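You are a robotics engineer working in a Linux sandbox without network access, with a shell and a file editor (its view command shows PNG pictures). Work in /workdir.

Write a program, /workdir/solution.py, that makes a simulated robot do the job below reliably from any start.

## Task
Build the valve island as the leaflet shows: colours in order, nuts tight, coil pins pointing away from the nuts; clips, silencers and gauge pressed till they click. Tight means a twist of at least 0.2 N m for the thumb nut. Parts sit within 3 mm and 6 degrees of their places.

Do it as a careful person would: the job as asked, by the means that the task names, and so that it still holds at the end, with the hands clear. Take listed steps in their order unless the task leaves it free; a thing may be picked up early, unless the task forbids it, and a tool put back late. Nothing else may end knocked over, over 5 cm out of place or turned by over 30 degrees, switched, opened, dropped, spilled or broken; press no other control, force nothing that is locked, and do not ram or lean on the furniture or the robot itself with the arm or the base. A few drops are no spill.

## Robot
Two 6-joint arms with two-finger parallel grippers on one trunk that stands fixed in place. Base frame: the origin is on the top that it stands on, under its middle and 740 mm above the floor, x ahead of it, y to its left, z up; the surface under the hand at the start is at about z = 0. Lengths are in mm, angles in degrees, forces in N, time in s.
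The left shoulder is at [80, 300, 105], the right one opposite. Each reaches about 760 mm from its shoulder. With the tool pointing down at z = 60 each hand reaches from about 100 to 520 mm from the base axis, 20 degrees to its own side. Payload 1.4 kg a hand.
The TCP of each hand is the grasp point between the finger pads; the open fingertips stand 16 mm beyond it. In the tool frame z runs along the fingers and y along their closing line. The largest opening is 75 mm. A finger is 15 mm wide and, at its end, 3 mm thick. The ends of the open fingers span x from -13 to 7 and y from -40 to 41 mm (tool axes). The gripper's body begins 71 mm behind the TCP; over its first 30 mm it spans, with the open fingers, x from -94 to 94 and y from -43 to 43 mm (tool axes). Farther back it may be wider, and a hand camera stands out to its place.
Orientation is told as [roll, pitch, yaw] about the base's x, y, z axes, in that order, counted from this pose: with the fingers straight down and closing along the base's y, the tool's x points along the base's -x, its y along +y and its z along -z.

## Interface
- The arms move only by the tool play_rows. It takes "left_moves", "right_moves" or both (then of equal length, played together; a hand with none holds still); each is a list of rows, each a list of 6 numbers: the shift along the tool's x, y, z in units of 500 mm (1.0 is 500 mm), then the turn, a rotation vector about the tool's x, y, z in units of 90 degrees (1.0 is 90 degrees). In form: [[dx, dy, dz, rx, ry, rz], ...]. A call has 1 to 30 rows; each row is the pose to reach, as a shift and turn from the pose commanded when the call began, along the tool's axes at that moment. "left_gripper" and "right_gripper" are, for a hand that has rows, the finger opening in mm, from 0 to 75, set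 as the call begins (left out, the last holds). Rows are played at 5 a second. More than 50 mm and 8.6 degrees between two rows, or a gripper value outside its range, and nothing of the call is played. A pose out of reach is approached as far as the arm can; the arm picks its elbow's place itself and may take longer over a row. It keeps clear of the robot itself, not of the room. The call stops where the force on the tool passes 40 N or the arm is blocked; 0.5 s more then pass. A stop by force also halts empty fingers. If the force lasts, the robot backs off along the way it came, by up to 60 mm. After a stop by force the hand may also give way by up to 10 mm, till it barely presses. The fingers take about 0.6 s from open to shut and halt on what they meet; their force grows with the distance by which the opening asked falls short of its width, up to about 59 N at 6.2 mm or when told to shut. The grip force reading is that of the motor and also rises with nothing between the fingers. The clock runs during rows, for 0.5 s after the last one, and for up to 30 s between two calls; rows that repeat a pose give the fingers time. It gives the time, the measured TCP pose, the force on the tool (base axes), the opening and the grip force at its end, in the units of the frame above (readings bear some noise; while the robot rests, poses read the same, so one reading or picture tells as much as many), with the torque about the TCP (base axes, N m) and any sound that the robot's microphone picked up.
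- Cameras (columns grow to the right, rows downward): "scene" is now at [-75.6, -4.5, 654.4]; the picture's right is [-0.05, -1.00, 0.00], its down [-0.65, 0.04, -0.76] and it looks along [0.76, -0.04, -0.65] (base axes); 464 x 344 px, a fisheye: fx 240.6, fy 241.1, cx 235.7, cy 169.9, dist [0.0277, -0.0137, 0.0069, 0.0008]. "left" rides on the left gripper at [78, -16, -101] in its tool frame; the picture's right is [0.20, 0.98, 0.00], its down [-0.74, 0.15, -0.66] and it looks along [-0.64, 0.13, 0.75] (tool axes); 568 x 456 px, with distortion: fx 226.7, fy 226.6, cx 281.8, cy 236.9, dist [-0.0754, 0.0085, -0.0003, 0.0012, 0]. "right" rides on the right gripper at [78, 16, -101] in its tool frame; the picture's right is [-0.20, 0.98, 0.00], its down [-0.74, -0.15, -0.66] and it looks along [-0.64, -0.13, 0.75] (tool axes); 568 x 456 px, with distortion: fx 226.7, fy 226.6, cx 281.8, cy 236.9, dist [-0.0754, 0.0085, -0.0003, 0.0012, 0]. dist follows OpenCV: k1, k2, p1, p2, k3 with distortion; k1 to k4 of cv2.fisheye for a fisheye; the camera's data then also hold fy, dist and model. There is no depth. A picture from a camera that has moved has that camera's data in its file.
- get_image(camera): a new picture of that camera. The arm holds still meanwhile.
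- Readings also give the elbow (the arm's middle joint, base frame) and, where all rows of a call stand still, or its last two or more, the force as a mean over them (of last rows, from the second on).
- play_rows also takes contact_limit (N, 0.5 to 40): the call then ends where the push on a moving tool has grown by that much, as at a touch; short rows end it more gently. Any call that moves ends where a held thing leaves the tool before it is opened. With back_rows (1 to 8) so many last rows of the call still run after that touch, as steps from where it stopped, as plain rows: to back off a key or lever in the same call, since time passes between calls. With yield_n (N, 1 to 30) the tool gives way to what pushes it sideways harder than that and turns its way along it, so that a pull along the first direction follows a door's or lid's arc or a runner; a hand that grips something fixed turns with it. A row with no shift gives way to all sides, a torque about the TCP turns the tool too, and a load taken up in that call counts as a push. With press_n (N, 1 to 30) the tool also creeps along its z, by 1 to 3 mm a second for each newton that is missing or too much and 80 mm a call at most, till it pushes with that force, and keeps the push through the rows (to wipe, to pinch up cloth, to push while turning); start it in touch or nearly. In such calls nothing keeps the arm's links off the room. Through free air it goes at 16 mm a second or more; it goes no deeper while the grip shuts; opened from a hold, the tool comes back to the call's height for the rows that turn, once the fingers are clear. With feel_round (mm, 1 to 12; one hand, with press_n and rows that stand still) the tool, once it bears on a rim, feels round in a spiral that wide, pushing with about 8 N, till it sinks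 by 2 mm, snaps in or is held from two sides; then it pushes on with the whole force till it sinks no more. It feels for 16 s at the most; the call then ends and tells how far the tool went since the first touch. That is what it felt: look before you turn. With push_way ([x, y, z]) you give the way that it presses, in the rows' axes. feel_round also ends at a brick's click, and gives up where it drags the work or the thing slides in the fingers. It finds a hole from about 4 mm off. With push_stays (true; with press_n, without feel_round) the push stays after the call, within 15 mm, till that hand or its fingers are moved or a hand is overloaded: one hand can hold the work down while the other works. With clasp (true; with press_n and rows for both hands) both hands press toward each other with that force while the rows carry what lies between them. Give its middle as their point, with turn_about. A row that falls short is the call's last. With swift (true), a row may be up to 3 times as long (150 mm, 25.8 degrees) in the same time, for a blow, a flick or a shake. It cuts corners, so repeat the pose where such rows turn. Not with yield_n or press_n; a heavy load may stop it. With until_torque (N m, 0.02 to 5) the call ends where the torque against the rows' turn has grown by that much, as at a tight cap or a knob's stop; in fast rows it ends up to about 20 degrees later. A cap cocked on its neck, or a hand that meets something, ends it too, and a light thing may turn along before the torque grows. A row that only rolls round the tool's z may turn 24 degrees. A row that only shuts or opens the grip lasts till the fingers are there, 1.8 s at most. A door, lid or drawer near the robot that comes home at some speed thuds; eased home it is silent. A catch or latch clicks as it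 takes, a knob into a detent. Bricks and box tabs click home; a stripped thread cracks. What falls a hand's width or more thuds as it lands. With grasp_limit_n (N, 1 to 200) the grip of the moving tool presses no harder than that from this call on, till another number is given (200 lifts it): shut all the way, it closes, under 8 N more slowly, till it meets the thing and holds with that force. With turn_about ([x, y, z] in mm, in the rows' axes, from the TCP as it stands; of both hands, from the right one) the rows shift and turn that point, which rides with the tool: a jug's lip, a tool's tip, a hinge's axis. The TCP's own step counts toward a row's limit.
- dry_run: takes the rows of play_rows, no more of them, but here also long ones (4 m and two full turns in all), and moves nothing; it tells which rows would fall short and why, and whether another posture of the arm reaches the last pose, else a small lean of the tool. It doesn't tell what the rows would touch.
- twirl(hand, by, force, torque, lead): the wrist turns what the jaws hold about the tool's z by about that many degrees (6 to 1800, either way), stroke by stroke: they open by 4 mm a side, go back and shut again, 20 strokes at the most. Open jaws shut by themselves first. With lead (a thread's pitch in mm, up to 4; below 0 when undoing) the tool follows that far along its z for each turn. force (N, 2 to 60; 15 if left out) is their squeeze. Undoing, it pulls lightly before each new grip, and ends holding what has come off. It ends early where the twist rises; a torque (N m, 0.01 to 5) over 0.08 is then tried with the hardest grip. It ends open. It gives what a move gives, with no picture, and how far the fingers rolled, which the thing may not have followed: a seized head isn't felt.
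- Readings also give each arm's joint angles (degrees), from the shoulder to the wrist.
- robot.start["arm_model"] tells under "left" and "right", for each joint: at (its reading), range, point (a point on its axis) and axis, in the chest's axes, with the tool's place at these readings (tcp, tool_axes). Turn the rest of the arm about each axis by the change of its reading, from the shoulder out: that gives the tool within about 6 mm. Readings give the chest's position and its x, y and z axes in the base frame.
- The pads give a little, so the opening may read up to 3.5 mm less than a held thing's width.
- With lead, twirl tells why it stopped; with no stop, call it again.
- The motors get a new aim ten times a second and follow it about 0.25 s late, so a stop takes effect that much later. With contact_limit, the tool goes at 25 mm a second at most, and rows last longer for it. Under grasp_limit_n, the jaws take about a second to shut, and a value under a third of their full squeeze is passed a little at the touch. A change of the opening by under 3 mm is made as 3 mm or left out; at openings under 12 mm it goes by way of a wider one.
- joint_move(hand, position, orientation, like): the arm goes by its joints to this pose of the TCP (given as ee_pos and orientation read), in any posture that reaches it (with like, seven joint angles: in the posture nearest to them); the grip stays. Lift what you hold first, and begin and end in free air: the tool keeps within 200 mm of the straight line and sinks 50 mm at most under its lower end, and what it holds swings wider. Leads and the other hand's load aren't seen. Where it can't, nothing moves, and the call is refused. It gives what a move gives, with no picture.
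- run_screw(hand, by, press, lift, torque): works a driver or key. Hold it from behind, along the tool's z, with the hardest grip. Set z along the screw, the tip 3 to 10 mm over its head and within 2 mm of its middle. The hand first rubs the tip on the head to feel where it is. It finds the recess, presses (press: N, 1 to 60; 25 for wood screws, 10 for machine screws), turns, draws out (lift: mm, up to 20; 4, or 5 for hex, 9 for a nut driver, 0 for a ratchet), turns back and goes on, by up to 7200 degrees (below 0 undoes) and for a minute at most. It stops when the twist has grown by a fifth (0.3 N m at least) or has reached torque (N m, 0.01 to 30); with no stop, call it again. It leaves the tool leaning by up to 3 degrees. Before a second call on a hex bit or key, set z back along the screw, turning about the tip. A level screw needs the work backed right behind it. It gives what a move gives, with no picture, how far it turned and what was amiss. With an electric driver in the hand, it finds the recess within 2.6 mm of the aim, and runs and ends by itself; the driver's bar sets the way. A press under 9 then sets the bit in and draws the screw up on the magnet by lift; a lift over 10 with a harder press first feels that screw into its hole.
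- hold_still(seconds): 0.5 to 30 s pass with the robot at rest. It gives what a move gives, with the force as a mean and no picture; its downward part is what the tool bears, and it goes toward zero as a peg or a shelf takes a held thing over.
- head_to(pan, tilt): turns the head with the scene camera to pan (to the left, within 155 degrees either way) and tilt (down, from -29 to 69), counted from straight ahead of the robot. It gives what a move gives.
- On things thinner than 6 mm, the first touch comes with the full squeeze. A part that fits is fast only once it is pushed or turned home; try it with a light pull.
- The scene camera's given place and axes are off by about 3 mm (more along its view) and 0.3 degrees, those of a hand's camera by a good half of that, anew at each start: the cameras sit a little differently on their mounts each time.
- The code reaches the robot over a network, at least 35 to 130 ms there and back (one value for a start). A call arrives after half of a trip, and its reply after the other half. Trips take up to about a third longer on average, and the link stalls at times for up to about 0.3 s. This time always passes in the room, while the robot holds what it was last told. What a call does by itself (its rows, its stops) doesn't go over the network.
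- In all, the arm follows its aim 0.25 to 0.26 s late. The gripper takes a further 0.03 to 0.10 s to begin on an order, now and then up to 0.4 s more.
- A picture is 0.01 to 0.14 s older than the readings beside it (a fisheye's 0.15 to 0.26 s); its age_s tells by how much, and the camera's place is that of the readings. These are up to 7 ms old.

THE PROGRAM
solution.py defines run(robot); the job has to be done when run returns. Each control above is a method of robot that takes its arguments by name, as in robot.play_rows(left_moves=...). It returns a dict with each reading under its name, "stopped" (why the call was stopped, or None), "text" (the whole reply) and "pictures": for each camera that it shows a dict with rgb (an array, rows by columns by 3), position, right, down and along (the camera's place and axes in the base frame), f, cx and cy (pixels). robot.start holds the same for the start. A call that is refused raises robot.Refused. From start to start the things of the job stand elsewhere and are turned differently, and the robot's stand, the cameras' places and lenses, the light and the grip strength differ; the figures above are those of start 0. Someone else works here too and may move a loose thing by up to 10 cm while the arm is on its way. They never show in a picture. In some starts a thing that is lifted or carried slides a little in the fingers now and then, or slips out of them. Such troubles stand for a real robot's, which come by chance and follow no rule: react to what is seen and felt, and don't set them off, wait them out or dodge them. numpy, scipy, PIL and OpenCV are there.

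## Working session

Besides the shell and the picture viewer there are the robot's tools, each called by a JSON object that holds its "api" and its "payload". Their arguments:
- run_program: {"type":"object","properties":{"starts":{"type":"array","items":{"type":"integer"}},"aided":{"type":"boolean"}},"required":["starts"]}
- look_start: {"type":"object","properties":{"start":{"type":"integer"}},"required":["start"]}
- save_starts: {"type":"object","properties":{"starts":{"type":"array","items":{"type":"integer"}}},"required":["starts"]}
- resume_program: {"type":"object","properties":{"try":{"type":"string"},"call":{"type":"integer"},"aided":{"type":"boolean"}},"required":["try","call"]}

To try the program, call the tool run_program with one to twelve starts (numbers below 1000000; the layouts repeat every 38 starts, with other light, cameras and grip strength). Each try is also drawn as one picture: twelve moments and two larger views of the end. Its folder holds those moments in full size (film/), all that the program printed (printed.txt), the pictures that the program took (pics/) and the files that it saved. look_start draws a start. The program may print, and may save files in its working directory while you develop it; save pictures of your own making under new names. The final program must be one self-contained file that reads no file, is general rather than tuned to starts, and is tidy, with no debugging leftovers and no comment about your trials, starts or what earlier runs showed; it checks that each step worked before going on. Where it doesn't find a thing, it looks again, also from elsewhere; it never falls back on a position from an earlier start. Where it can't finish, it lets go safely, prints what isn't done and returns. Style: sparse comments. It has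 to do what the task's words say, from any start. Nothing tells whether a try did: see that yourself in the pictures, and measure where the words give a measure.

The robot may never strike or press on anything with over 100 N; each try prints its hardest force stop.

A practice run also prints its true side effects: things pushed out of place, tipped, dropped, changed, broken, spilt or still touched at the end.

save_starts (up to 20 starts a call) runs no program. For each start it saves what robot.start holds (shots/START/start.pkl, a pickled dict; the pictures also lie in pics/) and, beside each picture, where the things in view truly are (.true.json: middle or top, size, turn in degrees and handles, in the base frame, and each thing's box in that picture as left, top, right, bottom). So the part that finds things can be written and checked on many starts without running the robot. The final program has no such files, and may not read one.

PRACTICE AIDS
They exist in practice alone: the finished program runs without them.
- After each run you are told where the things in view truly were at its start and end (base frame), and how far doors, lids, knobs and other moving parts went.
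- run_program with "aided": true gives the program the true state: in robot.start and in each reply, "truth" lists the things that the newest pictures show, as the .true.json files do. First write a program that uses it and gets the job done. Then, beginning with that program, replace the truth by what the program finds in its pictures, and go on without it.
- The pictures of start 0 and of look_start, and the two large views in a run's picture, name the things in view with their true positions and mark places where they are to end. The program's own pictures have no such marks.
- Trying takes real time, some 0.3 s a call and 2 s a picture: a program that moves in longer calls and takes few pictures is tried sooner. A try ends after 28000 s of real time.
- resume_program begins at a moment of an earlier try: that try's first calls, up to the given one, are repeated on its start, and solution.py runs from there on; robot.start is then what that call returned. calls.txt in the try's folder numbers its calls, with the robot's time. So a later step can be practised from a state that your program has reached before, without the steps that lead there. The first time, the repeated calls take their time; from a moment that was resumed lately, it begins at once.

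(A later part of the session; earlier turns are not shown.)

```bash
cd /workdir; ls; wc -l src/*.py; cat build.py; cat rec.py
```

```text
an1.py
an10.py
an11.py
an12.py
an13.py
an14.py
an15.py
an16.py
an17.py
an18.py
an19.py
an2.py
an20.py
an21.py
an22.py
an23.py
an24.py
an25.py
an26.py
an27.py
an28.py
an29.py
an3.py
an30.py
an31.py
an32.py
an33.py
an34.py
an35.py
an36.py
an4.py
an40.py
an41.py
an42.py
an43.py
an44.py
an45.py
an46.py
an47.py
an48.py
an49.py
an5.py
an50.py
an51.py
an52.py
an53.py
an54.py
an55.py
an6.py
an7.py
an8.py
an9.py
build.py
cal.pkl
cam0.py
col.pkl
dev.py
e1.py
e2.py
e3.py
ed.py
kin_chk.py
lay.pkl
lib0.py
lint.py
man.pkl
man38.pkl
man_cams.pkl
mock0.py
pics
rec.py
runs
self.pkl
sh.py
shots
solution.py
src
src_v1
src_v2
start0
tools.py
tr.py
v
x1.py
x2.py
x3.py
x4.py
    86 src/a_geom.py
   132 src/b_shape.py
   149 src/c_parts.py
   158 src/d_view.py
    49 src/e_kin.py
    74 src/f_bench.py
   133 src/g_space.py
   246 src/h_arm.py
   180 src/i_detect.py
   162 src/j_world.py
   263 src/k_plan.py
   288 src/l_handle.py
   195 src/m_fit.py
   141 src/n_job.py
  2256 total
import sys,glob
args=sys.argv[1:]
files=sorted(glob.glob('/workdir/src/[a-z]_*.py'))
text=''.join(open(f).read() for f in files)
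for a in args: text+='\n\n'+open(a).read()
compile(text,'solution.py','exec')
open('/workdir/solution.py','w').write(text); print(len(text.splitlines()),'lines')
import pickle as _pk, traceback as _tb, time as _time
NOTES, TRACE = [], []
class _Rec:
    def __init__(s, robot):
        s._r, s.log, s.Refused = robot, [], robot.Refused
        s.start = robot.start; s.log.append(('start', {}, s._pack(robot.start))); s.time = 0
    def _pack(s, o):
        o = dict(o)
        if o.get('pictures'): o['pictures'] = {k: {**p, 'rgb': cv2.imencode('.png', np.asarray(p['rgb']))[1]} for k, p in o['pictures'].items()}
        return o
    def __getattr__(s, name):
        f = getattr(s._r, name)
        def call(**k):
            try: o = f(**k)
            except s.Refused as e:
                s.log.append((name, k, {'refused': str(e)})); T('REFUSED', name, str(e)[:150]); raise
            s.log.append((name, k, s._pack(o))); s.time = o.get('time', s.time)
            for l in o.get('text', '').splitlines():
                if l.startswith(('heard', 'stopped')) or 'out of reach' in l: T('  >', l.replace('out of reach, approached as far as the arm can', '')[:80])
            return o
        return call
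def note(*a): NOTES.append((len(_REC.log),) + a)
def T(*a):
    f = lambda x: ('%.2f' % x if abs(x) < 1.5 else '%.1f' % x) if isinstance(x, (float, np.floating)) else '[' + ' '.join('%.1f' % v for v in x.ravel()) + ']' if isinstance(x, np.ndarray) else str(x)
    TRACE.append('%d #%d ' % (_REC.time, len(_REC.log) - 1) + ' '.join(map(f, a)))
def _wrap(cls, name, after=None, before=None):
    f = getattr(cls, name)
    def g(s, *a, **k):
        if before: before(s, *a, **k)
        try: r = f(s, *a, **k)
        except (Trouble, Unfinished) as e:
            if not getattr(e, 'told', 0):
                e.told = 1; T('TROUBLE', str(e)[:60], '<'.join(x.name for x in _tb.extract_tb(e.__traceback__)[::-1] if x.name != 'g')[:70])
            raise
        if after: after(s, r, *a, **k)
        return r
    setattr(cls, name, g)
def _snap(W):
    arm = lambda a: dict(aim=a.aim, adrift=a.adrift, park=a.park, opening=a.opening, mount=a.mount)
    return dict(x=W.errors.x.copy(), P=W.errors.P.copy(), origin=W.origin, mat=W.mat, unseen=W.unseen.copy(), furniture=[p for _, p in W.furniture], arms=[arm(a) for a in W.arms],
                loose=[(KINDS.index(p.kind), p.rest, p.pose, p.quality, p.trust, p.failures) for p in W.loose])
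def _restore(W, d, k):
    W.errors.x, W.errors.P, W.origin, W.mat, W.unseen = d['x'].copy(), d['P'].copy(), d['origin'], d['mat'], d['unseen'].copy()
    W.furniture = list(zip((LEAFLET, RAIL), d['furniture'])); W.island = SEATS[k].island; W.loose = []
    for a, e in zip(W.arms, d['arms']): a.__dict__.update(e)
    for kind, rest, pose, q, t, f in d['loose']:
        p = Part(KINDS[kind], rest, pose, q); p.trust, p.failures = t, f; W.loose.append(p)
_lean = lambda T_: int(round(np.degrees(np.arcsin(T_[2, 0]))))
def _pic(s, v): s.last = v; note('pic', s.name, v.pose, s.tcp, s.width)
_wrap(Arm, 'picture', _pic)
_wrap(Builder, 'prepare', lambda s, r: T('prepared', s.manifold[:2, 3], len(s.loose), 'weak', [p.kind.name for p in s.loose if p.quality < .4]))
_wrap(Builder, 'mount', lambda s, r, seat: T('DONE', seat.name, 'cpu %d' % _time.process_time()), lambda s, seat: (note('seat', SEATS.index(seat), _snap(s)), T('==', SEATS.index(seat), seat.name)))
_wrap(Builder, 'inspect', lambda s, r, arm, part, like: T(' inspect', arm.name, part.kind.name, part.centre[:2], [('%s r%d %.2f' % (p.kind.name, p.rest, p.quality)) for p in s.loose if p.seen_by]))
def _refit(s, r, v, part, *a): s.lastfit = r.score, gap(part.pose, r.pose)[:3]
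_wrap(Builder, 'refit', _refit)
_wrap(Builder, 'grasp', lambda s, r, part, st, rough=False: T(' grasp', 'ok' if r else 'FAIL', st.arm.name, 'lean', _lean(st.tool), 'w', st.arm.width, st.width, st.opening, 'ROUGH' * rough, 'fit', *s.lastfit, 'off', gap(inv(st.grip), st.arm.in_hand)[:3] if r else ''))
_wrap(Builder, 'lay_down', lambda s, r, st, rest: T(' laid', st.part_pose[:2, 3], rest))
for _n in ('search', 'set_aside', 'put_away', 'recover', 'take_again', 'look_on', 'relocate'):
    _wrap(Builder, _n, None, lambda s, *a, _n=_n, **k: T(' +' + _n, getattr(getattr(a[0], 'kind', a[0]), 'name', '') if a else ''))
_wrap(Builder, 'fetch'); _wrap(Builder, 'fit'); _wrap(Builder, 'clear_ahead')
_wrap(Builder, 'find_on', lambda s, r, seat, v: (note('on', SEATS.index(seat), v.pose, s.manifold), T(' on', v.score, None if r is None else gap(s.manifold @ seat.pose, r))))
def _m0(s): s.h0, s.o0 = s.arm.in_hand, s.offset
def _m1(s, r):
    v = s.arm.last; note('measure', SEATS.index(s.seat), s.arm.name, v.pose, s.world.manifold, s.arm.tcp, s.arm.in_hand, s.arm.width)
    T('  m', v.score, v.held.score, s.offset, 'was', s.o0, 'slid', gap(inv(s.h0), inv(s.arm.in_hand))[[0, 2, 4]])
_wrap(Fitting, 'measure', _m1, _m0)
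_wrap(Fitting, 'enter', None, lambda s: T(' enter', s.arm.name, 'lean', _lean(s.goal(0)), s.opening))
_wrap(Fitting, 'feel', lambda s, r, m, f: T('  felt', s.offset), lambda s, m, f: T('  feel', f, s.offset))
_wrap(Fitting, 'lower', lambda s, r: T('  lowered', s.offset))
_wrap(Fitting, 'press', lambda s, r: T('  pressed', s.arm.snapped, s.offset, [round(o[s.arm.name + '_force'][2]) for _, _, o in _REC.log[s.n0:]]), lambda s: setattr(s, 'n0', len(_REC.log)))
_wrap(Fitting, 'sweep', lambda s, r: T('  sweep', np.array(r), s.yaw))
def _roll(s, r, to, h, *a, **k):
    if not hasattr(s, 'rolls'): s.rolls = []
    off = (inv(s.on_nut(to, h) @ DOWN) @ s.arm.tcp)[:3, 3]; s.rolls.append('%.0f/%.0f' % (norm(off[:2]), off[2]) + (':%.0f' % (100 * s.arm.twist) if a else ''))
_wrap(Fitting, 'turn', _roll); _wrap(Fitting, 'go_back', _roll); _wrap(Fitting, 'screw')
_wrap(Arm, 'jump', lambda s, r, q: T(' jump', s.name))
def _tight(s, r, idle):
    T('  rolls', ' '.join(s.rolls)); s.rolls = []
    T('  tight', r, idle, [round(100 * o[s.arm.name + '_wrist_torque'][2]) for _, _, o in _REC.log[s.n0 + 1:]], 'by', s.y0 - s.yaw)
_wrap(Fitting, 'tighten', _tight, lambda s, idle: s.__dict__.update(n0=len(_REC.log), y0=s.yaw))
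_run = run
def run(robot):
    global _REC
    _REC = _Rec(robot); t = _time.time()
    try: _run(_REC)
    except Exception: T('CRASH', _tb.format_exc()); print(_tb.format_exc()[-200:])
    finally:
        _pk.dump((_REC.log, NOTES), open('log.pkl', 'wb')); open('trace.txt', 'w').write('\n'.join(TRACE) + '\n')
        print('done', sum(' DONE' in l for l in TRACE), 'troubles', sum('TROUBLE' in l for l in TRACE), 'calls', len(_REC.log), 'real %.0f cpu %.0f' % (_time.time() - t, _time.process_time()))
```

```bash
cd /workdir; cat src/n_job.py src/m_fit.py
```

```text
# ---------------------------------------------------------------- the job


class Builder(Handler):
    def find_on(self, seat, view):
        """Where a view shows a part of the right kind on a seat or on its way down to it, or None."""
        self.follow_island(view)
        home, others, best = self.manifold @ seat.pose, self.screens(view), None
        for yaw, height in itertools.product((0,) if seat.kind.turned else (0, -14, 14), np.arange(0, seat.travel, 5)):
            guess = home @ shift(seat.mouth) @ rz(yaw) @ shift(np.subtract((0, 0, height), seat.mouth))
            fit = Fit(view, seat.kind.shape, guess, (1, 1, 3, 1.5, 1.5, 4), others)
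            best = fit if best is None or fit.score > best.score + 0.03 else best
            if best.score > 0.75:
                break
        off = gap(home, best.pose)
        return best.pose if best.score > 0.5 and norm(off[:2]) < 3 + 0.5 * abs(off[5]) else None

    def look_on(self, seat):
        """Like find_on, from a few sides."""
        target = apply(self.manifold @ seat.pose, seat.kind.shape.middle)
        arm = min(self.arms, key=lambda a: norm(target - a.foot))
        for yaw in (0, 60):
            like = rz(bearing(target - arm.foot) + yaw * (1 if arm.side < 0 else -1)) @ ry(-10) @ DOWN
            pose = self.find_on(seat, self.look_at(arm, target, like, 210))
            if pose is not None:
                return pose
        return None

    def sits(self, seat, pose):
        off = np.full(6, np.inf) if pose is None else gap(self.manifold @ seat.pose, pose)
        return norm(off[:2]) < 2.5 and abs(off[2]) < 2.7 and norm(off[3:5 if seat.kind.turned else 6]) < 4.5

    def take_again(self, seat, pose):
        """Grips from above a part that stands on its seat."""
        upright = shift(pose[:3, 3]) @ rz(bearing(pose[:3, 0]))
        part = Part(seat.kind, 0, upright)
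        plan = Plan(self, part, seat, DIRECT)
        if plan.pick:
            self.make_room(plan.pick.arm.other)
            self.travel(plan.pick.arm, plan.pick.arm.solve(shift(0, 0, LIFT) @ plan.pick.tool), plan.pick.opening)
            self.follow_island(plan.pick.arm.picture())
        if not (plan.pick and self.grasp(part, plan.pick)):
            raise Trouble(f'the {seat.name} could not be gripped again')
        return Fitting(self, seat, plan.pick if seat.kind.turned else plan.place)

    def fit(self, seat, pose):
        """Fits a part, which may be on its seat already at this pose."""
        left = THREAD if pose is None else gap(self.manifold @ seat.pose, pose)[2] - 1
        if pose is None:
            stance = self.fetch(seat)
            stance.arm.misses.append(stance.tool)
            fitting = Fitting(self, seat, stance)
            fitting.enter()
            stance.arm.misses.pop()
            if seat.kind in PUSH_FITS and fitting.too_slanted:
                fitting.arm.follow(fitting.arm.line(fitting.goal(2)), speed=0.15, settle=True)
                fitting.release()
                pose = self.find_on(seat, fitting.arm.picture())
                if pose is None:
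                    raise Trouble(f'the {seat.name} did not stay in')
        if pose is not None:
            fitting = self.take_again(seat, pose)
        try:
            if pose is not None:
                fitting.measure()
            if seat.kind is THUMB_NUT:
                fitting.screw(left)
            elif seat.kind in PUSH_FITS:
                fitting.press()
            else:
                fitting.lower()
        finally:
            fitting.release()
        if not (self.sits(seat, self.find_on(seat, fitting.arm.picture())) or self.sits(seat, self.look_on(seat))):
            raise Trouble(f'the {seat.name} is not in its place')

    def relocate(self):
        """Finds the manifold with the head, in case it was pushed."""
        view = self.scene(bearing(self.manifold[:3, 3]), 55)
        poses = [self.manifold] + guess_poses(view, self.island, DECK, range(-30, 31, 5))
        fit = max((Fit(view, self.island, pose, [15, 15, 1, 0.1, 0.1, 5], self.screens(view)[1:], (4, 3, 2, 1.5, 1.5))
                   for pose in poses), key=lambda f: f.score)
        off = gap(self.manifold, fit.pose)
        if fit.score > 0.55 and (norm(off[:2]) > 6 or abs(off[5]) > 2.5):
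            self.origin = shift(*fit.pose[:2, 3]) @ rz(bearing(fit.pose[:3, 0]))
            self.errors.x[PLACE] = self.errors.P[PLACE] = self.errors.P[:, PLACE] = 0
            self.unsettle(5, 1.5)

    def recover(self):
        """Empties the hands, parks them, and looks for what has moved or fallen."""
        for arm in self.arms:
            if arm.part is not None:
                arm.play([arm.command(arm.q)] * 2)
            if arm.holds:
                self.rise(arm, 55)
                self.put_away(arm)
            elif arm.part is not None:
                arm.part, below = None, arm.tcp[:3, 3] * (1, 1, 0)
                self.take_stock(self.look_at(arm, below, distance=300), any_way=True)
        for arm in self.arms:
            self.make_room(arm)
        self.relocate()

    def mount(self, seat):
        for attempt in range(8):
            try:
                if attempt:
                    self.recover()
                if seat in (SEATS[0], SEATS[8]):
                    self.clear_ahead(seat)
                self.fit(seat, self.look_on(seat) if attempt else None)
                return
            except (Trouble, self.robot.Refused, np.linalg.LinAlgError) as trouble:
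                reason = trouble
        raise Unfinished(reason)

    def withdraw(self):
        for arm in self.arms * 2:
            try:
                if arm.holds:
                    self.put_away(arm)
                arm.part = None
                if arm.park is not None:
                    self.make_room(arm)
            except (Trouble, self.robot.Refused):
                continue


def run(robot):
    builder, left = Builder(robot), list(SEATS)
    try:
        builder.prepare()
        while left:
            builder.mount(left[0])
            left.pop(0)
            builder.island = left[0].island if left else FINISHED
    except (Unfinished, Trouble, robot.Refused) as reason:
        print(f'Stopped: {reason}. Not done: {", ".join(seat.name for seat in left)}.')
    builder.withdraw()


# ---------------------------------------------------------------- fitting a part

THREAD, NUT_HOLD, NUT_OPENING, ARCH = 6.0, 10.5 + TIP, 40.0, 14.0
CLUTCH, TWIST = 26, 0.33
PUSH_FITS = (COIL_CLIP, PLUG_SILENCER, PLUG_GAUGE)


class Fitting:
    """A held part and its seat. Heights count from the seat."""

    def __init__(self, world, seat, stance):
        self.world, self.seat, self.arm, self.opening = world, seat, stance.arm, stance.opening
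        self.spin = rz(bearing((inv(world.manifold) @ stance.part_pose)[:3, 0]) * seat.kind.turned)
        self.arm.snapped = False

    @property
    def home(self):
        return self.world.manifold @ self.seat.pose

    def goal(self, height):
        return self.home @ shift(0, 0, height) @ self.spin @ inv(self.arm.in_hand)

    @property
    def offset(self):
        return apply(inv(self.home) @ self.arm.tcp @ self.arm.in_hand, self.seat.mouth) - self.seat.mouth

    @property
    def entered(self):
        return self.offset[2] < self.seat.travel - 3.2 and norm(self.offset[:2]) < 3.5

    def push(self, q, force):
        return self.arm.give(q, -force * EZ, apply(self.arm.in_hand, self.seat.mouth))

    def measure(self):
        view = self.arm.picture()
        self.world.follow_island(view)
        if not (self.arm.holds and self.world.sight_held(view)):
            raise Trouble(f'the {self.seat.kind.name} is not seen in the fingers')

    def check_grip(self):
        """The part may have slid so that the hand no longer fits at the seat."""
        arm, room = self.arm, self.world.room_for(self.arm)
        lowest = THREAD * (self.seat.kind is THUMB_NUT)
        qs = arm.solve(np.array([self.goal(h) for h in np.linspace(lowest, self.seat.travel + 4, 3)]))
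        for opening in (self.opening, arm.width + 8) if arm.leeway(qs).min() > 0.5 else ():
            if all(hand_clearance(arm, q, room, opening) > 0.5 for q in qs):
                self.opening = opening
                return
        raise Trouble(f'the {self.seat.kind.name} has slid in the fingers')

    def feel(self, moves, force):
        """Pushes lightly while the part's mouth makes small moves."""
        arm, mouth = self.arm, self.home @ shift(self.seat.mouth)
        rows = arm.solve(np.array([mouth @ move @ inv(mouth) @ self.goal(self.offset[2]) for move in moves]))
        arm.play([command + self.push(rows[-1], force) for command in arm.led(rows)])

    def enter(self):
        """Brings the part's hole onto its post, or its stem into its port."""
        arm, rim = self.arm, self.seat.travel
        self.world.travel(arm, arm.solve(self.goal(rim + 20)), settle=True)
        for radius in (4, 5, 4, 6):
            self.measure()
            self.check_grip()
            arm.follow(arm.line(self.goal(rim + 4)), speed=0.3, settle=True)
            self.measure()
            arm.settle(self.goal(rim + 3.5), 0.8, 2.5)
            arm.follow(arm.line(self.goal(max(rim - 9, 0))), speed=0.15)
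            if self.offset[2] > rim - 4:
                radii = radius * np.r_[np.linspace(0.3, 1, 14), 1, 1, 0.9, 0.8, 0.6, 0.4, 0.2, 0]
                self.feel([shift(r * np.cos(0.8 * k), r * np.sin(0.8 * k)) for k, r in enumerate(radii)], 3)
            self.measure()
            if self.entered:
                return
            self.world.rise(arm, rim + 12 - self.offset[2])
        raise Trouble(f'the {self.seat.name} does not go in')

    def lower(self):
        """Slides a valve or a coil down, rocking it if it catches."""
        arm = self.arm
        arm.follow(arm.line(self.goal(1.5)), speed=0.2)
        for rock in (2.5, 4, 6, 0):
            q = arm.solve(self.goal(0))
            arm.play(arm.shaken(q + self.push(q, 3)))
            if self.offset[2] < 2.5:
                return
            self.feel([rz(rock * np.sin(k * np.pi / 4)) for k in range(17)], 5)
        raise Trouble(f'the {self.seat.name} does not go down')

    @property
    def too_slanted(self):
        """Whether the wrist would bear too much of a firm push."""
        push = self.push(self.arm.q, 30)
        return np.abs(push).max() > 20 or self.arm.leeway(self.arm.q + push) < -1

    def press(self):
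        arm = self.arm
        arm.trim = np.zeros(6)
        for force in (5, 13, 21, 27, 33):
            if not arm.snapped:
                q = arm.solve(self.goal(np.clip(self.offset[2], 0, 8)))
                arm.play(arm.shaken(q + self.push(q, force), (1.0, 0.75)))
        if not arm.snapped:
            q = arm.solve(self.goal(0))
            arm.play(arm.shaken(q))
            before = self.offset[2]
            arm.play(arm.shaken(q + self.push(q, -3), (1.0, 0.75)))
            rise = self.offset[2] - before
            arm.play(arm.shaken(q, (1.0, 0.75)))
            if rise > 3:
                raise Trouble(f'the {self.seat.name} does not click')
        arm.play([arm.command(arm.solve(self.goal(0)))] * 2)

    def on_nut(self, yaw, height):
        return self.home @ shift(0, 0, height + NUT_HOLD) @ rz(yaw) @ DOWN

    @property
    def yaw(self):
        heading = bearing(apply(inv(self.home), self.arm.foot) * -1)
        return heading + wrap(bearing((inv(self.home) @ self.arm.tcp @ DOWN)[:3, 0]) - heading)

    def sweep(self):
        """The yaws between which the hand can turn the nut, and open at either end."""
        arm, rooms = self.arm, (self.world.room_for(self.arm, MANIFOLD), self.world.room_for(self.arm))
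        ends = []
        for step in (-4, 4):
            yaw = end = self.yaw
            while True:
                q = arm.solve(self.on_nut(yaw + step, 0))
                if arm.leeway(q) < 4 or hand_clearance(arm, q, rooms[0], NUT_OPENING) < 6:
                    break
                yaw += step
                end = yaw if hand_clearance(arm, q, rooms[1], NUT_OPENING) > 7 else end
            ends.append(end)
        if ends[1] - ends[0] < 60:
            raise Trouble(f'the hand has no room to turn the {self.seat.name}')
        return ends

    def go_back(self, yaw, height):
        """Opens, turns back above the nut and the valve's tube, and comes down round the nut."""
        arm, shares = self.arm, np.linspace(0, 1, 50)
        lifts = ARCH * np.minimum(shares * max(abs(yaw - self.yaw), 20) / 20, 1)
        poses = [self.on_nut(a, height + lift) for a, lift in zip(np.linspace(self.yaw, yaw, 50), lifts)]
        rows = arm.paced(arm.solve(np.array(poses)), 2.5)
        down = [arm.command(arm.solve(self.on_nut(yaw, height + ARCH * share))) for share in (0.6, 0.15, -0.1, -0.1)]
        arm.play([arm.command(arm.q)] * 3 + arm.led(rows) + arm.shaken(rows[-1]) + down, NUT_OPENING, swift=True)

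    def turn(self, yaw, height, wait, force):
        """Turns the nut with a grip that slips when it seats."""
        arm = self.arm
        rows = arm.paced(arm.solve(np.array([self.on_nut(a, height) for a in np.linspace(self.yaw, yaw, 50)])), 2.5)
        commands = [command + arm.give(q, -force * EZ) for command, q in zip(arm.led(rows), rows)]
        arm.play([arm.command(arm.q)] * wait + commands, 0, swift=True, grasp_limit_n=CLUTCH)
        if not 21 < arm.width < 28:
            raise Trouble(f'the {self.seat.name} is not in the fingers')

    def screw(self, left):
        """Runs the nut down by about so many turns, the last part in short steps, and tightens it."""
        arm, world, (low, high) = self.arm, self.world, self.sweep()
        arm.part, arm.trim = None, np.zeros(6)
        for stroke in range(int(4000 / (high - low))):
            height, free, at = np.clip(left, 0, THREAD), 360 * left - 90, high
            self.go_back(high, height)
            if stroke % 3 == 0:
                world.unsettle(0.7, 0.3)
                world.follow_island(arm.picture())
            arm.settle(self.on_nut(high, height), 4, 3.5)
            stops = [low] if free > high - low else np.arange(high - np.clip(free, 40, high - low - 21), low + 20, -40)
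            for stop in stops:
                self.turn(stop, max(height - 0.5, 0), 5 * (at == high), 2.5 * (stroke == 0))
                left, at = left - (at - stop) / 360, stop
                idle = max(np.median(arm.idle_twists), 0.1)
                if left > 0.25:
                    arm.idle_twists.append(arm.twist)
                elif (arm.twist > idle + 0.08 or left < -0.5 and stop == stops[-1]) and self.tighten(idle):
                    return
        raise Trouble(f'the {self.seat.name} does not get tight')

    def tighten(self, idle):
        """Twists with the hardest grip. Tells if the nut stood a twist well beyond what free turning reads."""
        arm, twists = self.arm, [0.0]
        arm.grip(0)
        q, start = arm.q, self.yaw
        for torque in np.arange(0.5, 3.4, 0.2):
            arm.play([arm.command(q + arm.give(q, 0 * EZ, torque=-torque * EZ))] * 3)
            twists.append(arm.twist - idle)
            if np.mean(twists[-2:]) > TWIST or start - self.yaw > 4 and max(twists[-2:]) < 0.1:
                break
        return np.mean(twists[-2:]) > TWIST or len(twists) > 12 and np.mean(twists[-5:]) > TWIST - 0.05

    def release(self):
        nut = self.seat.kind is THUMB_NUT
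        self.world.unsettle(0.7, 0.3)
        self.world.let_go(self.arm, NUT_OPENING if nut else self.opening, 45)
```

```bash
cd /workdir; cat src/l_handle.py
```

```text
# ---------------------------------------------------------------- looking round, picking up, laying down

HEAD_POSES = ((28, 60), (-28, 60))


class Handler(World):
    def travel(self, arm, q, opening=None, settle=False, again=True):
        opening, arm.trim = arm.opening if opening is None else opening, np.zeros(6)
        router = Router(self, arm, opening if arm.part is None else arm.width)
        if arm.adrift:
            for path in router.ways_up(arm.q)[:1]:
                if len(path) > 1:
                    arm.follow(path)
            arm.jump(arm.q)
        paths = router.route(arm.q, q)
        if len(paths) > 1 and len(paths[0]) > 1 and opening != arm.opening:
            arm.follow(paths.pop(0))
        arm.follow(*paths, grip=None if opening == arm.opening else opening, settle=settle)
        if again and norm(gap(arm.tcp, arm.frames(q)[6])[:3]) > (7.5 if settle else 16):
            arm.adrift = True
            self.travel(arm, q, opening, settle, False)

    def make_room(self, arm):
        if np.abs(arm.q - arm.park).max() > 8:
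            self.travel(arm, arm.park)

    def look_at(self, arm, target, like=None, distance=245):
        """A picture of a point by a hand's camera; an empty hand opens for it."""
        self.make_room(arm.other)
        opening = 75.0 if arm.part is None else None
        for q in itertools.islice(Router(self, arm, opening or arm.width).lookouts(target, like, distance), 4):
            try:
                Router(self, arm, opening or arm.width).route(arm.q, q)
            except Trouble:
                continue
            self.travel(arm, q, opening)
            return arm.picture()
        raise Trouble(f'the {arm.name} hand gets no view')

    def prepare(self):
        """Finds the fixed things, parks the arms, and lets each hand learn its errors on the manifold."""
        for pose in ((), (0, 48), (25, 48), (-25, 48)):
            view = self.scene(*pose)
            fit = find_manifold(view)
            if fit.score > 0.6:
                break
        else:
            raise Unfinished('the manifold was not found')
        self.origin = shift(*fit.pose[:2, 3]) @ rz(bearing(fit.pose[:3, 0]))
        views = [view] + [self.scene(*pose) for pose in HEAD_POSES]
        self.furnish(views)
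        for view in views:
            self.sight_island(view)
            self.take_stock(view)
        for arm in self.arms:
            arm.park = self.parking(arm, 45)
            self.travel(arm, arm.park, 75.0)
        views += [self.scene(*pose) for pose in HEAD_POSES]
        self.furnish(views)
        for view in views[-2:]:
            self.take_stock(view)
        for arm in self.arms:
            self.calibrate(arm)

    def furnish(self, views):
        self.mat = find_mat(views)
        self.mat[0, 0] = max(self.mat[0, 0], -40)
        leaflet = max((find_leaflet(view, self.manifold) for view in views[::2]), key=lambda fit: fit.score)
        rail = max((find_rail(view) for view in views), key=lambda fit: fit.score)
        self.furniture = [(LEAFLET, leaflet.pose)] + [(RAIL, rail.pose)] * (rail.score > 0.6)

    def parking(self, arm, outward):
        room = Room(self.solids())
        poses = [TUCKED + (arm.side * heading, 0, 0, 0, 0, 0) for heading in range(outward, -16, -15)]
        return next((q for q in poses if hand_clearance(arm, q, room, 75, enough=50) >= 45), poses[-1])

    def calibrate(self, arm):
        seen = 0
        for along, yaw, lean in ((40, 0, -20), (-60, 55, -35), (-20, -55, -5), (80, -20, -45), (0, 25, -10), (0, 0, -30)):
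            target = apply(self.manifold, (0, 30 * arm.side + along, DECK))
            view = self.look_at(arm, target, rz(bearing(target - arm.foot) / 2 + yaw) @ ry(lean) @ DOWN, 270)
            self.sight_fingers(view)
            if self.sight_island(view):
                self.take_stock(view)
                seen += 1
            if seen == 4:
                return
        if seen < 2:
            raise Unfinished(f'the {arm.name} hand does not see the manifold')

    def search(self, kind, around=None):
        """Looks with the head, then with the hands wherever least has been seen, till a part of this kind shows."""
        self.unseen = np.maximum(self.unseen, 0.3)
        for outward in (45, 0):
            for arm in self.arms:
                self.travel(arm, self.parking(arm, outward))
            for pose in HEAD_POSES:
                self.take_stock(self.scene(*pose))
            if any(part.kind is kind and part.quality > 0.4 for part in self.loose):
                return
        hidden = Room([solid for body in self.bodies() for solid in hull(*body)]).distances(SPOTS).min(0) < 15
        (near, far), (right, left) = self.mat
        on_mat = (SPOTS[:, 0] > near + 20) & (SPOTS[:, 0] < far - 50) & (SPOTS[:, 1] > right + 50) & (SPOTS[:, 1] < left)
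        patches = norm(SPOTS[:, None] - SPOTS[None, ::2], axis=2) < 110
        for _ in range(30):
            reach = np.array([norm(SPOTS[:, :2] - arm.foot[:2], axis=1) for arm in self.arms])
            weights = self.unseen * on_mat * ~hidden * (reach.min(0) < 680)
            if around is not None:
                weights *= 1 + 10 * (norm(SPOTS - around, axis=1) < 160)
            best = (weights @ patches).argmax()
            target = np.average(SPOTS, 0, weights * patches[:, best] + 1e-9)
            self.unseen[patches[:, best]] *= 0.4
            try:
                arm = min(self.arms, key=lambda a: norm(target - a.foot))
                self.take_stock(self.look_at(arm, target, distance=280), any_way=True)
            except Trouble:
                continue
            if any(part.kind is kind and part.quality > 0.35 for part in self.loose):
                return
        raise Unfinished(f'no {kind.name} was found')

    def choose(self, seat, parts, ways):
        """The part that is easiest to take for a seat, and the plan for it."""
        options = []
        for way in ways:
            for part in parts:
                plan = Plan(self, part, seat, way)
                doubt = 20 * max(0.5 - part.quality, 0) + 4 * part.failures - 3 * (part.seen_by is not None)
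                options.append((plan.cost + doubt, part, plan))
            if min(option[0] for option in options) < (HAND_OVER + 3 if way == DIRECT else np.inf):
                break
        return min(options, key=lambda option: option[0])[1:]

    def fetch(self, seat):
        """Gets a part into a hand, held so that it can go to its seat."""
        last_seen = None
        for _ in range(18):
            parts = [part for part in self.loose if part.kind is seat.kind]
            if not parts:
                self.search(seat.kind, last_seen)
                continue
            part, plan = self.choose(seat, parts, (DIRECT, DETOUR, ROUGH))
            last_seen = part.centre
            if self.take(part, plan):
                if plan.next_rest is None:
                    return plan.place
                self.lay_down(plan.place, plan.next_rest)
        raise Trouble(f'no {seat.kind.name} could be picked up')

    def take(self, part, plan):
        """One step toward holding a part: a close look, clearing round it, or the pick. Tells if it is held."""
        arm = plan.pick.arm if plan.pick else min(self.arms, key=lambda a: norm(part.centre - a.foot))
        if part.seen_by is not arm:
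            self.inspect(arm, part, plan.pick and plan.pick.tool)
        elif plan.pick:
            return self.pick(part, plan.pick, plan.way == ROUGH)
        else:
            part.failures, part.seen_by = part.failures + 1, None
            for other in [p for p in self.loose if p is not part and norm(p.centre - part.centre) < 170]:
                if Plan(self, part, plan.seat, ROUGH, [other]).pick:
                    self.set_aside(other)
                    break
        return False

    def set_aside(self, part):
        """Moves a part to where it is easily reached."""
        seat, spot = next(seat for seat in SEATS[::-1] if seat.kind is part.kind), part.centre
        for _ in range(6):
            parts = [p for p in self.loose if p.kind is part.kind and norm(p.centre - spot) < 30]
            if not parts:
                return
            part, plan = self.choose(seat, parts, (ASIDE, ROUGH))
            if plan.pick is None:
                return
            if self.take(part, plan):
                return self.lay_down(plan.place, plan.next_rest)

    def clear_ahead(self, seat):
        """Brings out the parts that the island would shut in once this seat is filled."""
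        later = SEATS[SEATS.index(seat) + 1:]
        for part in list(self.loose):
            last = next((s for s in later[::-1] if s.kind is part.kind), None)
            if last and part in self.loose and part.quality > 0.4 and norm(part.centre - self.manifold[:3, 3]) < 330:
                gone = [p for p in self.loose if KINDS.index(p.kind) < KINDS.index(part.kind)]
                if Plan(self, part, last, DETOUR, gone, last.island).pick is None:
                    if Plan(self, part, last, DETOUR, gone).pick or not Plan(self, part, last, ROUGH, gone, last.island).pick:
                        self.set_aside(part)

    def inspect(self, arm, part, like):
        """Looks at a part and what lies round it from close by."""
        centre = part.centre
        part.trust = 0.0
        view = self.look_at(arm, centre, like)
        found = self.take_stock(view, centre, 140)
        there = [p for p in found if p.kind is part.kind and norm(p.centre - centre) < 30]
        if not any(p.quality > 0.83 for p in there):
            for doubtful in there:
                doubtful.trust = 0.0
            found += self.take_stock(view, centre, 25 if there else 140, any_way=True)
        for old in self.loose:
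            old.seen_by = arm if old in found and norm(old.centre - centre) < 60 else None
            old.failures = max(old.failures, part.failures * (norm(old.centre - centre) < 24))
        if part in self.loose:
            self.loose.remove(part)

    def grasp(self, part, stance, rough=False):
        """Shuts the fingers on a part after a last look at it. Tells if they hold it."""
        arm = stance.arm
        self.travel(arm, arm.solve(shift(0, 0, LIFT) @ stance.tool), stance.opening, settle=True)
        fit = self.refit(arm.picture(), part)
        part.seen_by = None
        if fit.score < max(0.66 - 0.1 * part.failures, 0.4) or norm(fit.pose[:3, 3] - part.pose[:3, 3]) > 10:
            part.failures += 0.5
            return False
        T = fit.pose @ inv(part.pose) @ stance.tool
        part.pose, part.failures = fit.pose, part.failures + 1
        above = arm.line(shift(0, 0, LIFT - 8) @ T)
        arm.follow(above, arm.line(shift(0, 0, 1) @ T, above[-1]), speed=0.35, settle=True)
        arm.settle(T, 1.8, 3)
        off = gap(arm.tcp, T)
        if norm(off[:3]) < 7:
            arm.grip(0, 200 if stance.proper else 22)
        loose = rough or not stance.proper
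        if not stance.width - 4.5 - 12 * loose < arm.width < min(stance.width + 2.5 + 20 * loose, stance.opening - 2):
            self.let_go(arm, stance.opening)
            return False
        arm.part, arm.in_hand = part, nudge(np.eye(4), off * (1, 0, 1, 0, 1, 0)) @ inv(stance.grip)
        arm.held_width = arm.width
        return True

    def pick(self, part, stance, rough):
        stance.arm.misses.append(stance.tool)
        if not self.grasp(part, stance, rough):
            return False
        stance.arm.misses.pop()
        self.loose.remove(part)
        self.rise(stance.arm, LIFT)
        return True

    def rise(self, arm, height):
        arm.trim = np.zeros(6)
        path = arm.line(shift(0, 0, height) @ arm.tcp)
        arm.follow(path[:max((arm.leeway(path) > -2).sum(), 2)], speed=0.4)

    def let_go(self, arm, opening, lift=LIFT):
        arm.part = None
        arm.grip(opening)
        self.rise(arm, lift)

    def lay_down(self, stance, rest):
        arm, part = stance.arm, stance.arm.part
        self.travel(arm, arm.solve(shift(0, 0, LIFT) @ stance.tool), settle=True)
        self.sight_held(arm.picture())
        T = stance.part_pose @ inv(arm.in_hand)
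        if not arm.holds:
            raise Trouble(f'the {part.kind.name} slipped out')
        if not (arm.leeway(arm.solve(T)) > 0 and (LOW_POINTS @ T[2] > LOW_MARGINS - 2.5).all()):
            T = stance.tool
            T[2, 3] -= min(apply(T @ arm.in_hand, part.kind.shape.rims[:, 0])[:, 2].min(), (LOW_POINTS @ T[2]).min())
        arm.follow(arm.line(shift(0, 0, 4) @ T), speed=0.35, settle=True)
        q = arm.solve(T)
        arm.play(arm.shaken(q + arm.give(q, -2 * EZ), (1.0, 0.75)))
        self.loose.append(Part(part.kind, rest, stance.part_pose))
        self.let_go(arm, stance.opening)

    def put_away(self, arm):
        """Lays down a part however it lies in the fingers."""
        part, room, options = arm.part, self.room_for(arm, FINISHED), []
        part.pose, opening = arm.tcp @ arm.in_hand, min(arm.width + 22, 75)
        axes = slice(2, 3) if part.kind.turned else slice(0, 3)
        spots = free_spots(self, room, part)
        for lean, yaw, spot in itertools.product(range(-50, 41, 5), range(-120, 121, 40), spots):
            T = shift(spot) @ rz(bearing(spot - arm.foot) + yaw) @ ry(lean) @ DOWN
            pose = T @ arm.in_hand
            tilts = [norm(pose[2, axes] - rest[2, axes]) + 0.03 * k for k, rest in enumerate(part.kind.rests)]
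            if part.kind.turned and abs(pose[2, 2]) > 0.7:
                tilts = np.add(tilts, norm(pose[2, :2]))
            up = -apply(pose, part.kind.shape.rims[::3, 0])[:, 2].min()
            extra = max((LOW_MARGINS - LOW_POINTS @ T[2]).max() - up, 0)
            cost = 30 * min(tilts) + extra + abs(lean + 10) / 20 + abs(yaw) / 80 + norm(spot - arm.foot) / 150
            options.append((cost, int(np.argmin(tilts)), shift(0, 0, up + extra) @ T))
        for _, rest, T in sorted(options, key=lambda option: option[0]):
            qs = arm.solve(np.array([T, shift(0, 0, LIFT) @ T]))
            if arm.leeway(qs).min() > 3 and all(hand_clearance(arm, q, room, opening) > 5 for q in qs):
                return self.lay_down(Stance(arm, T @ arm.in_hand, inv(arm.in_hand), arm.width, opening), rest)
        raise Trouble(f'no place is free for the {part.kind.name}')
```

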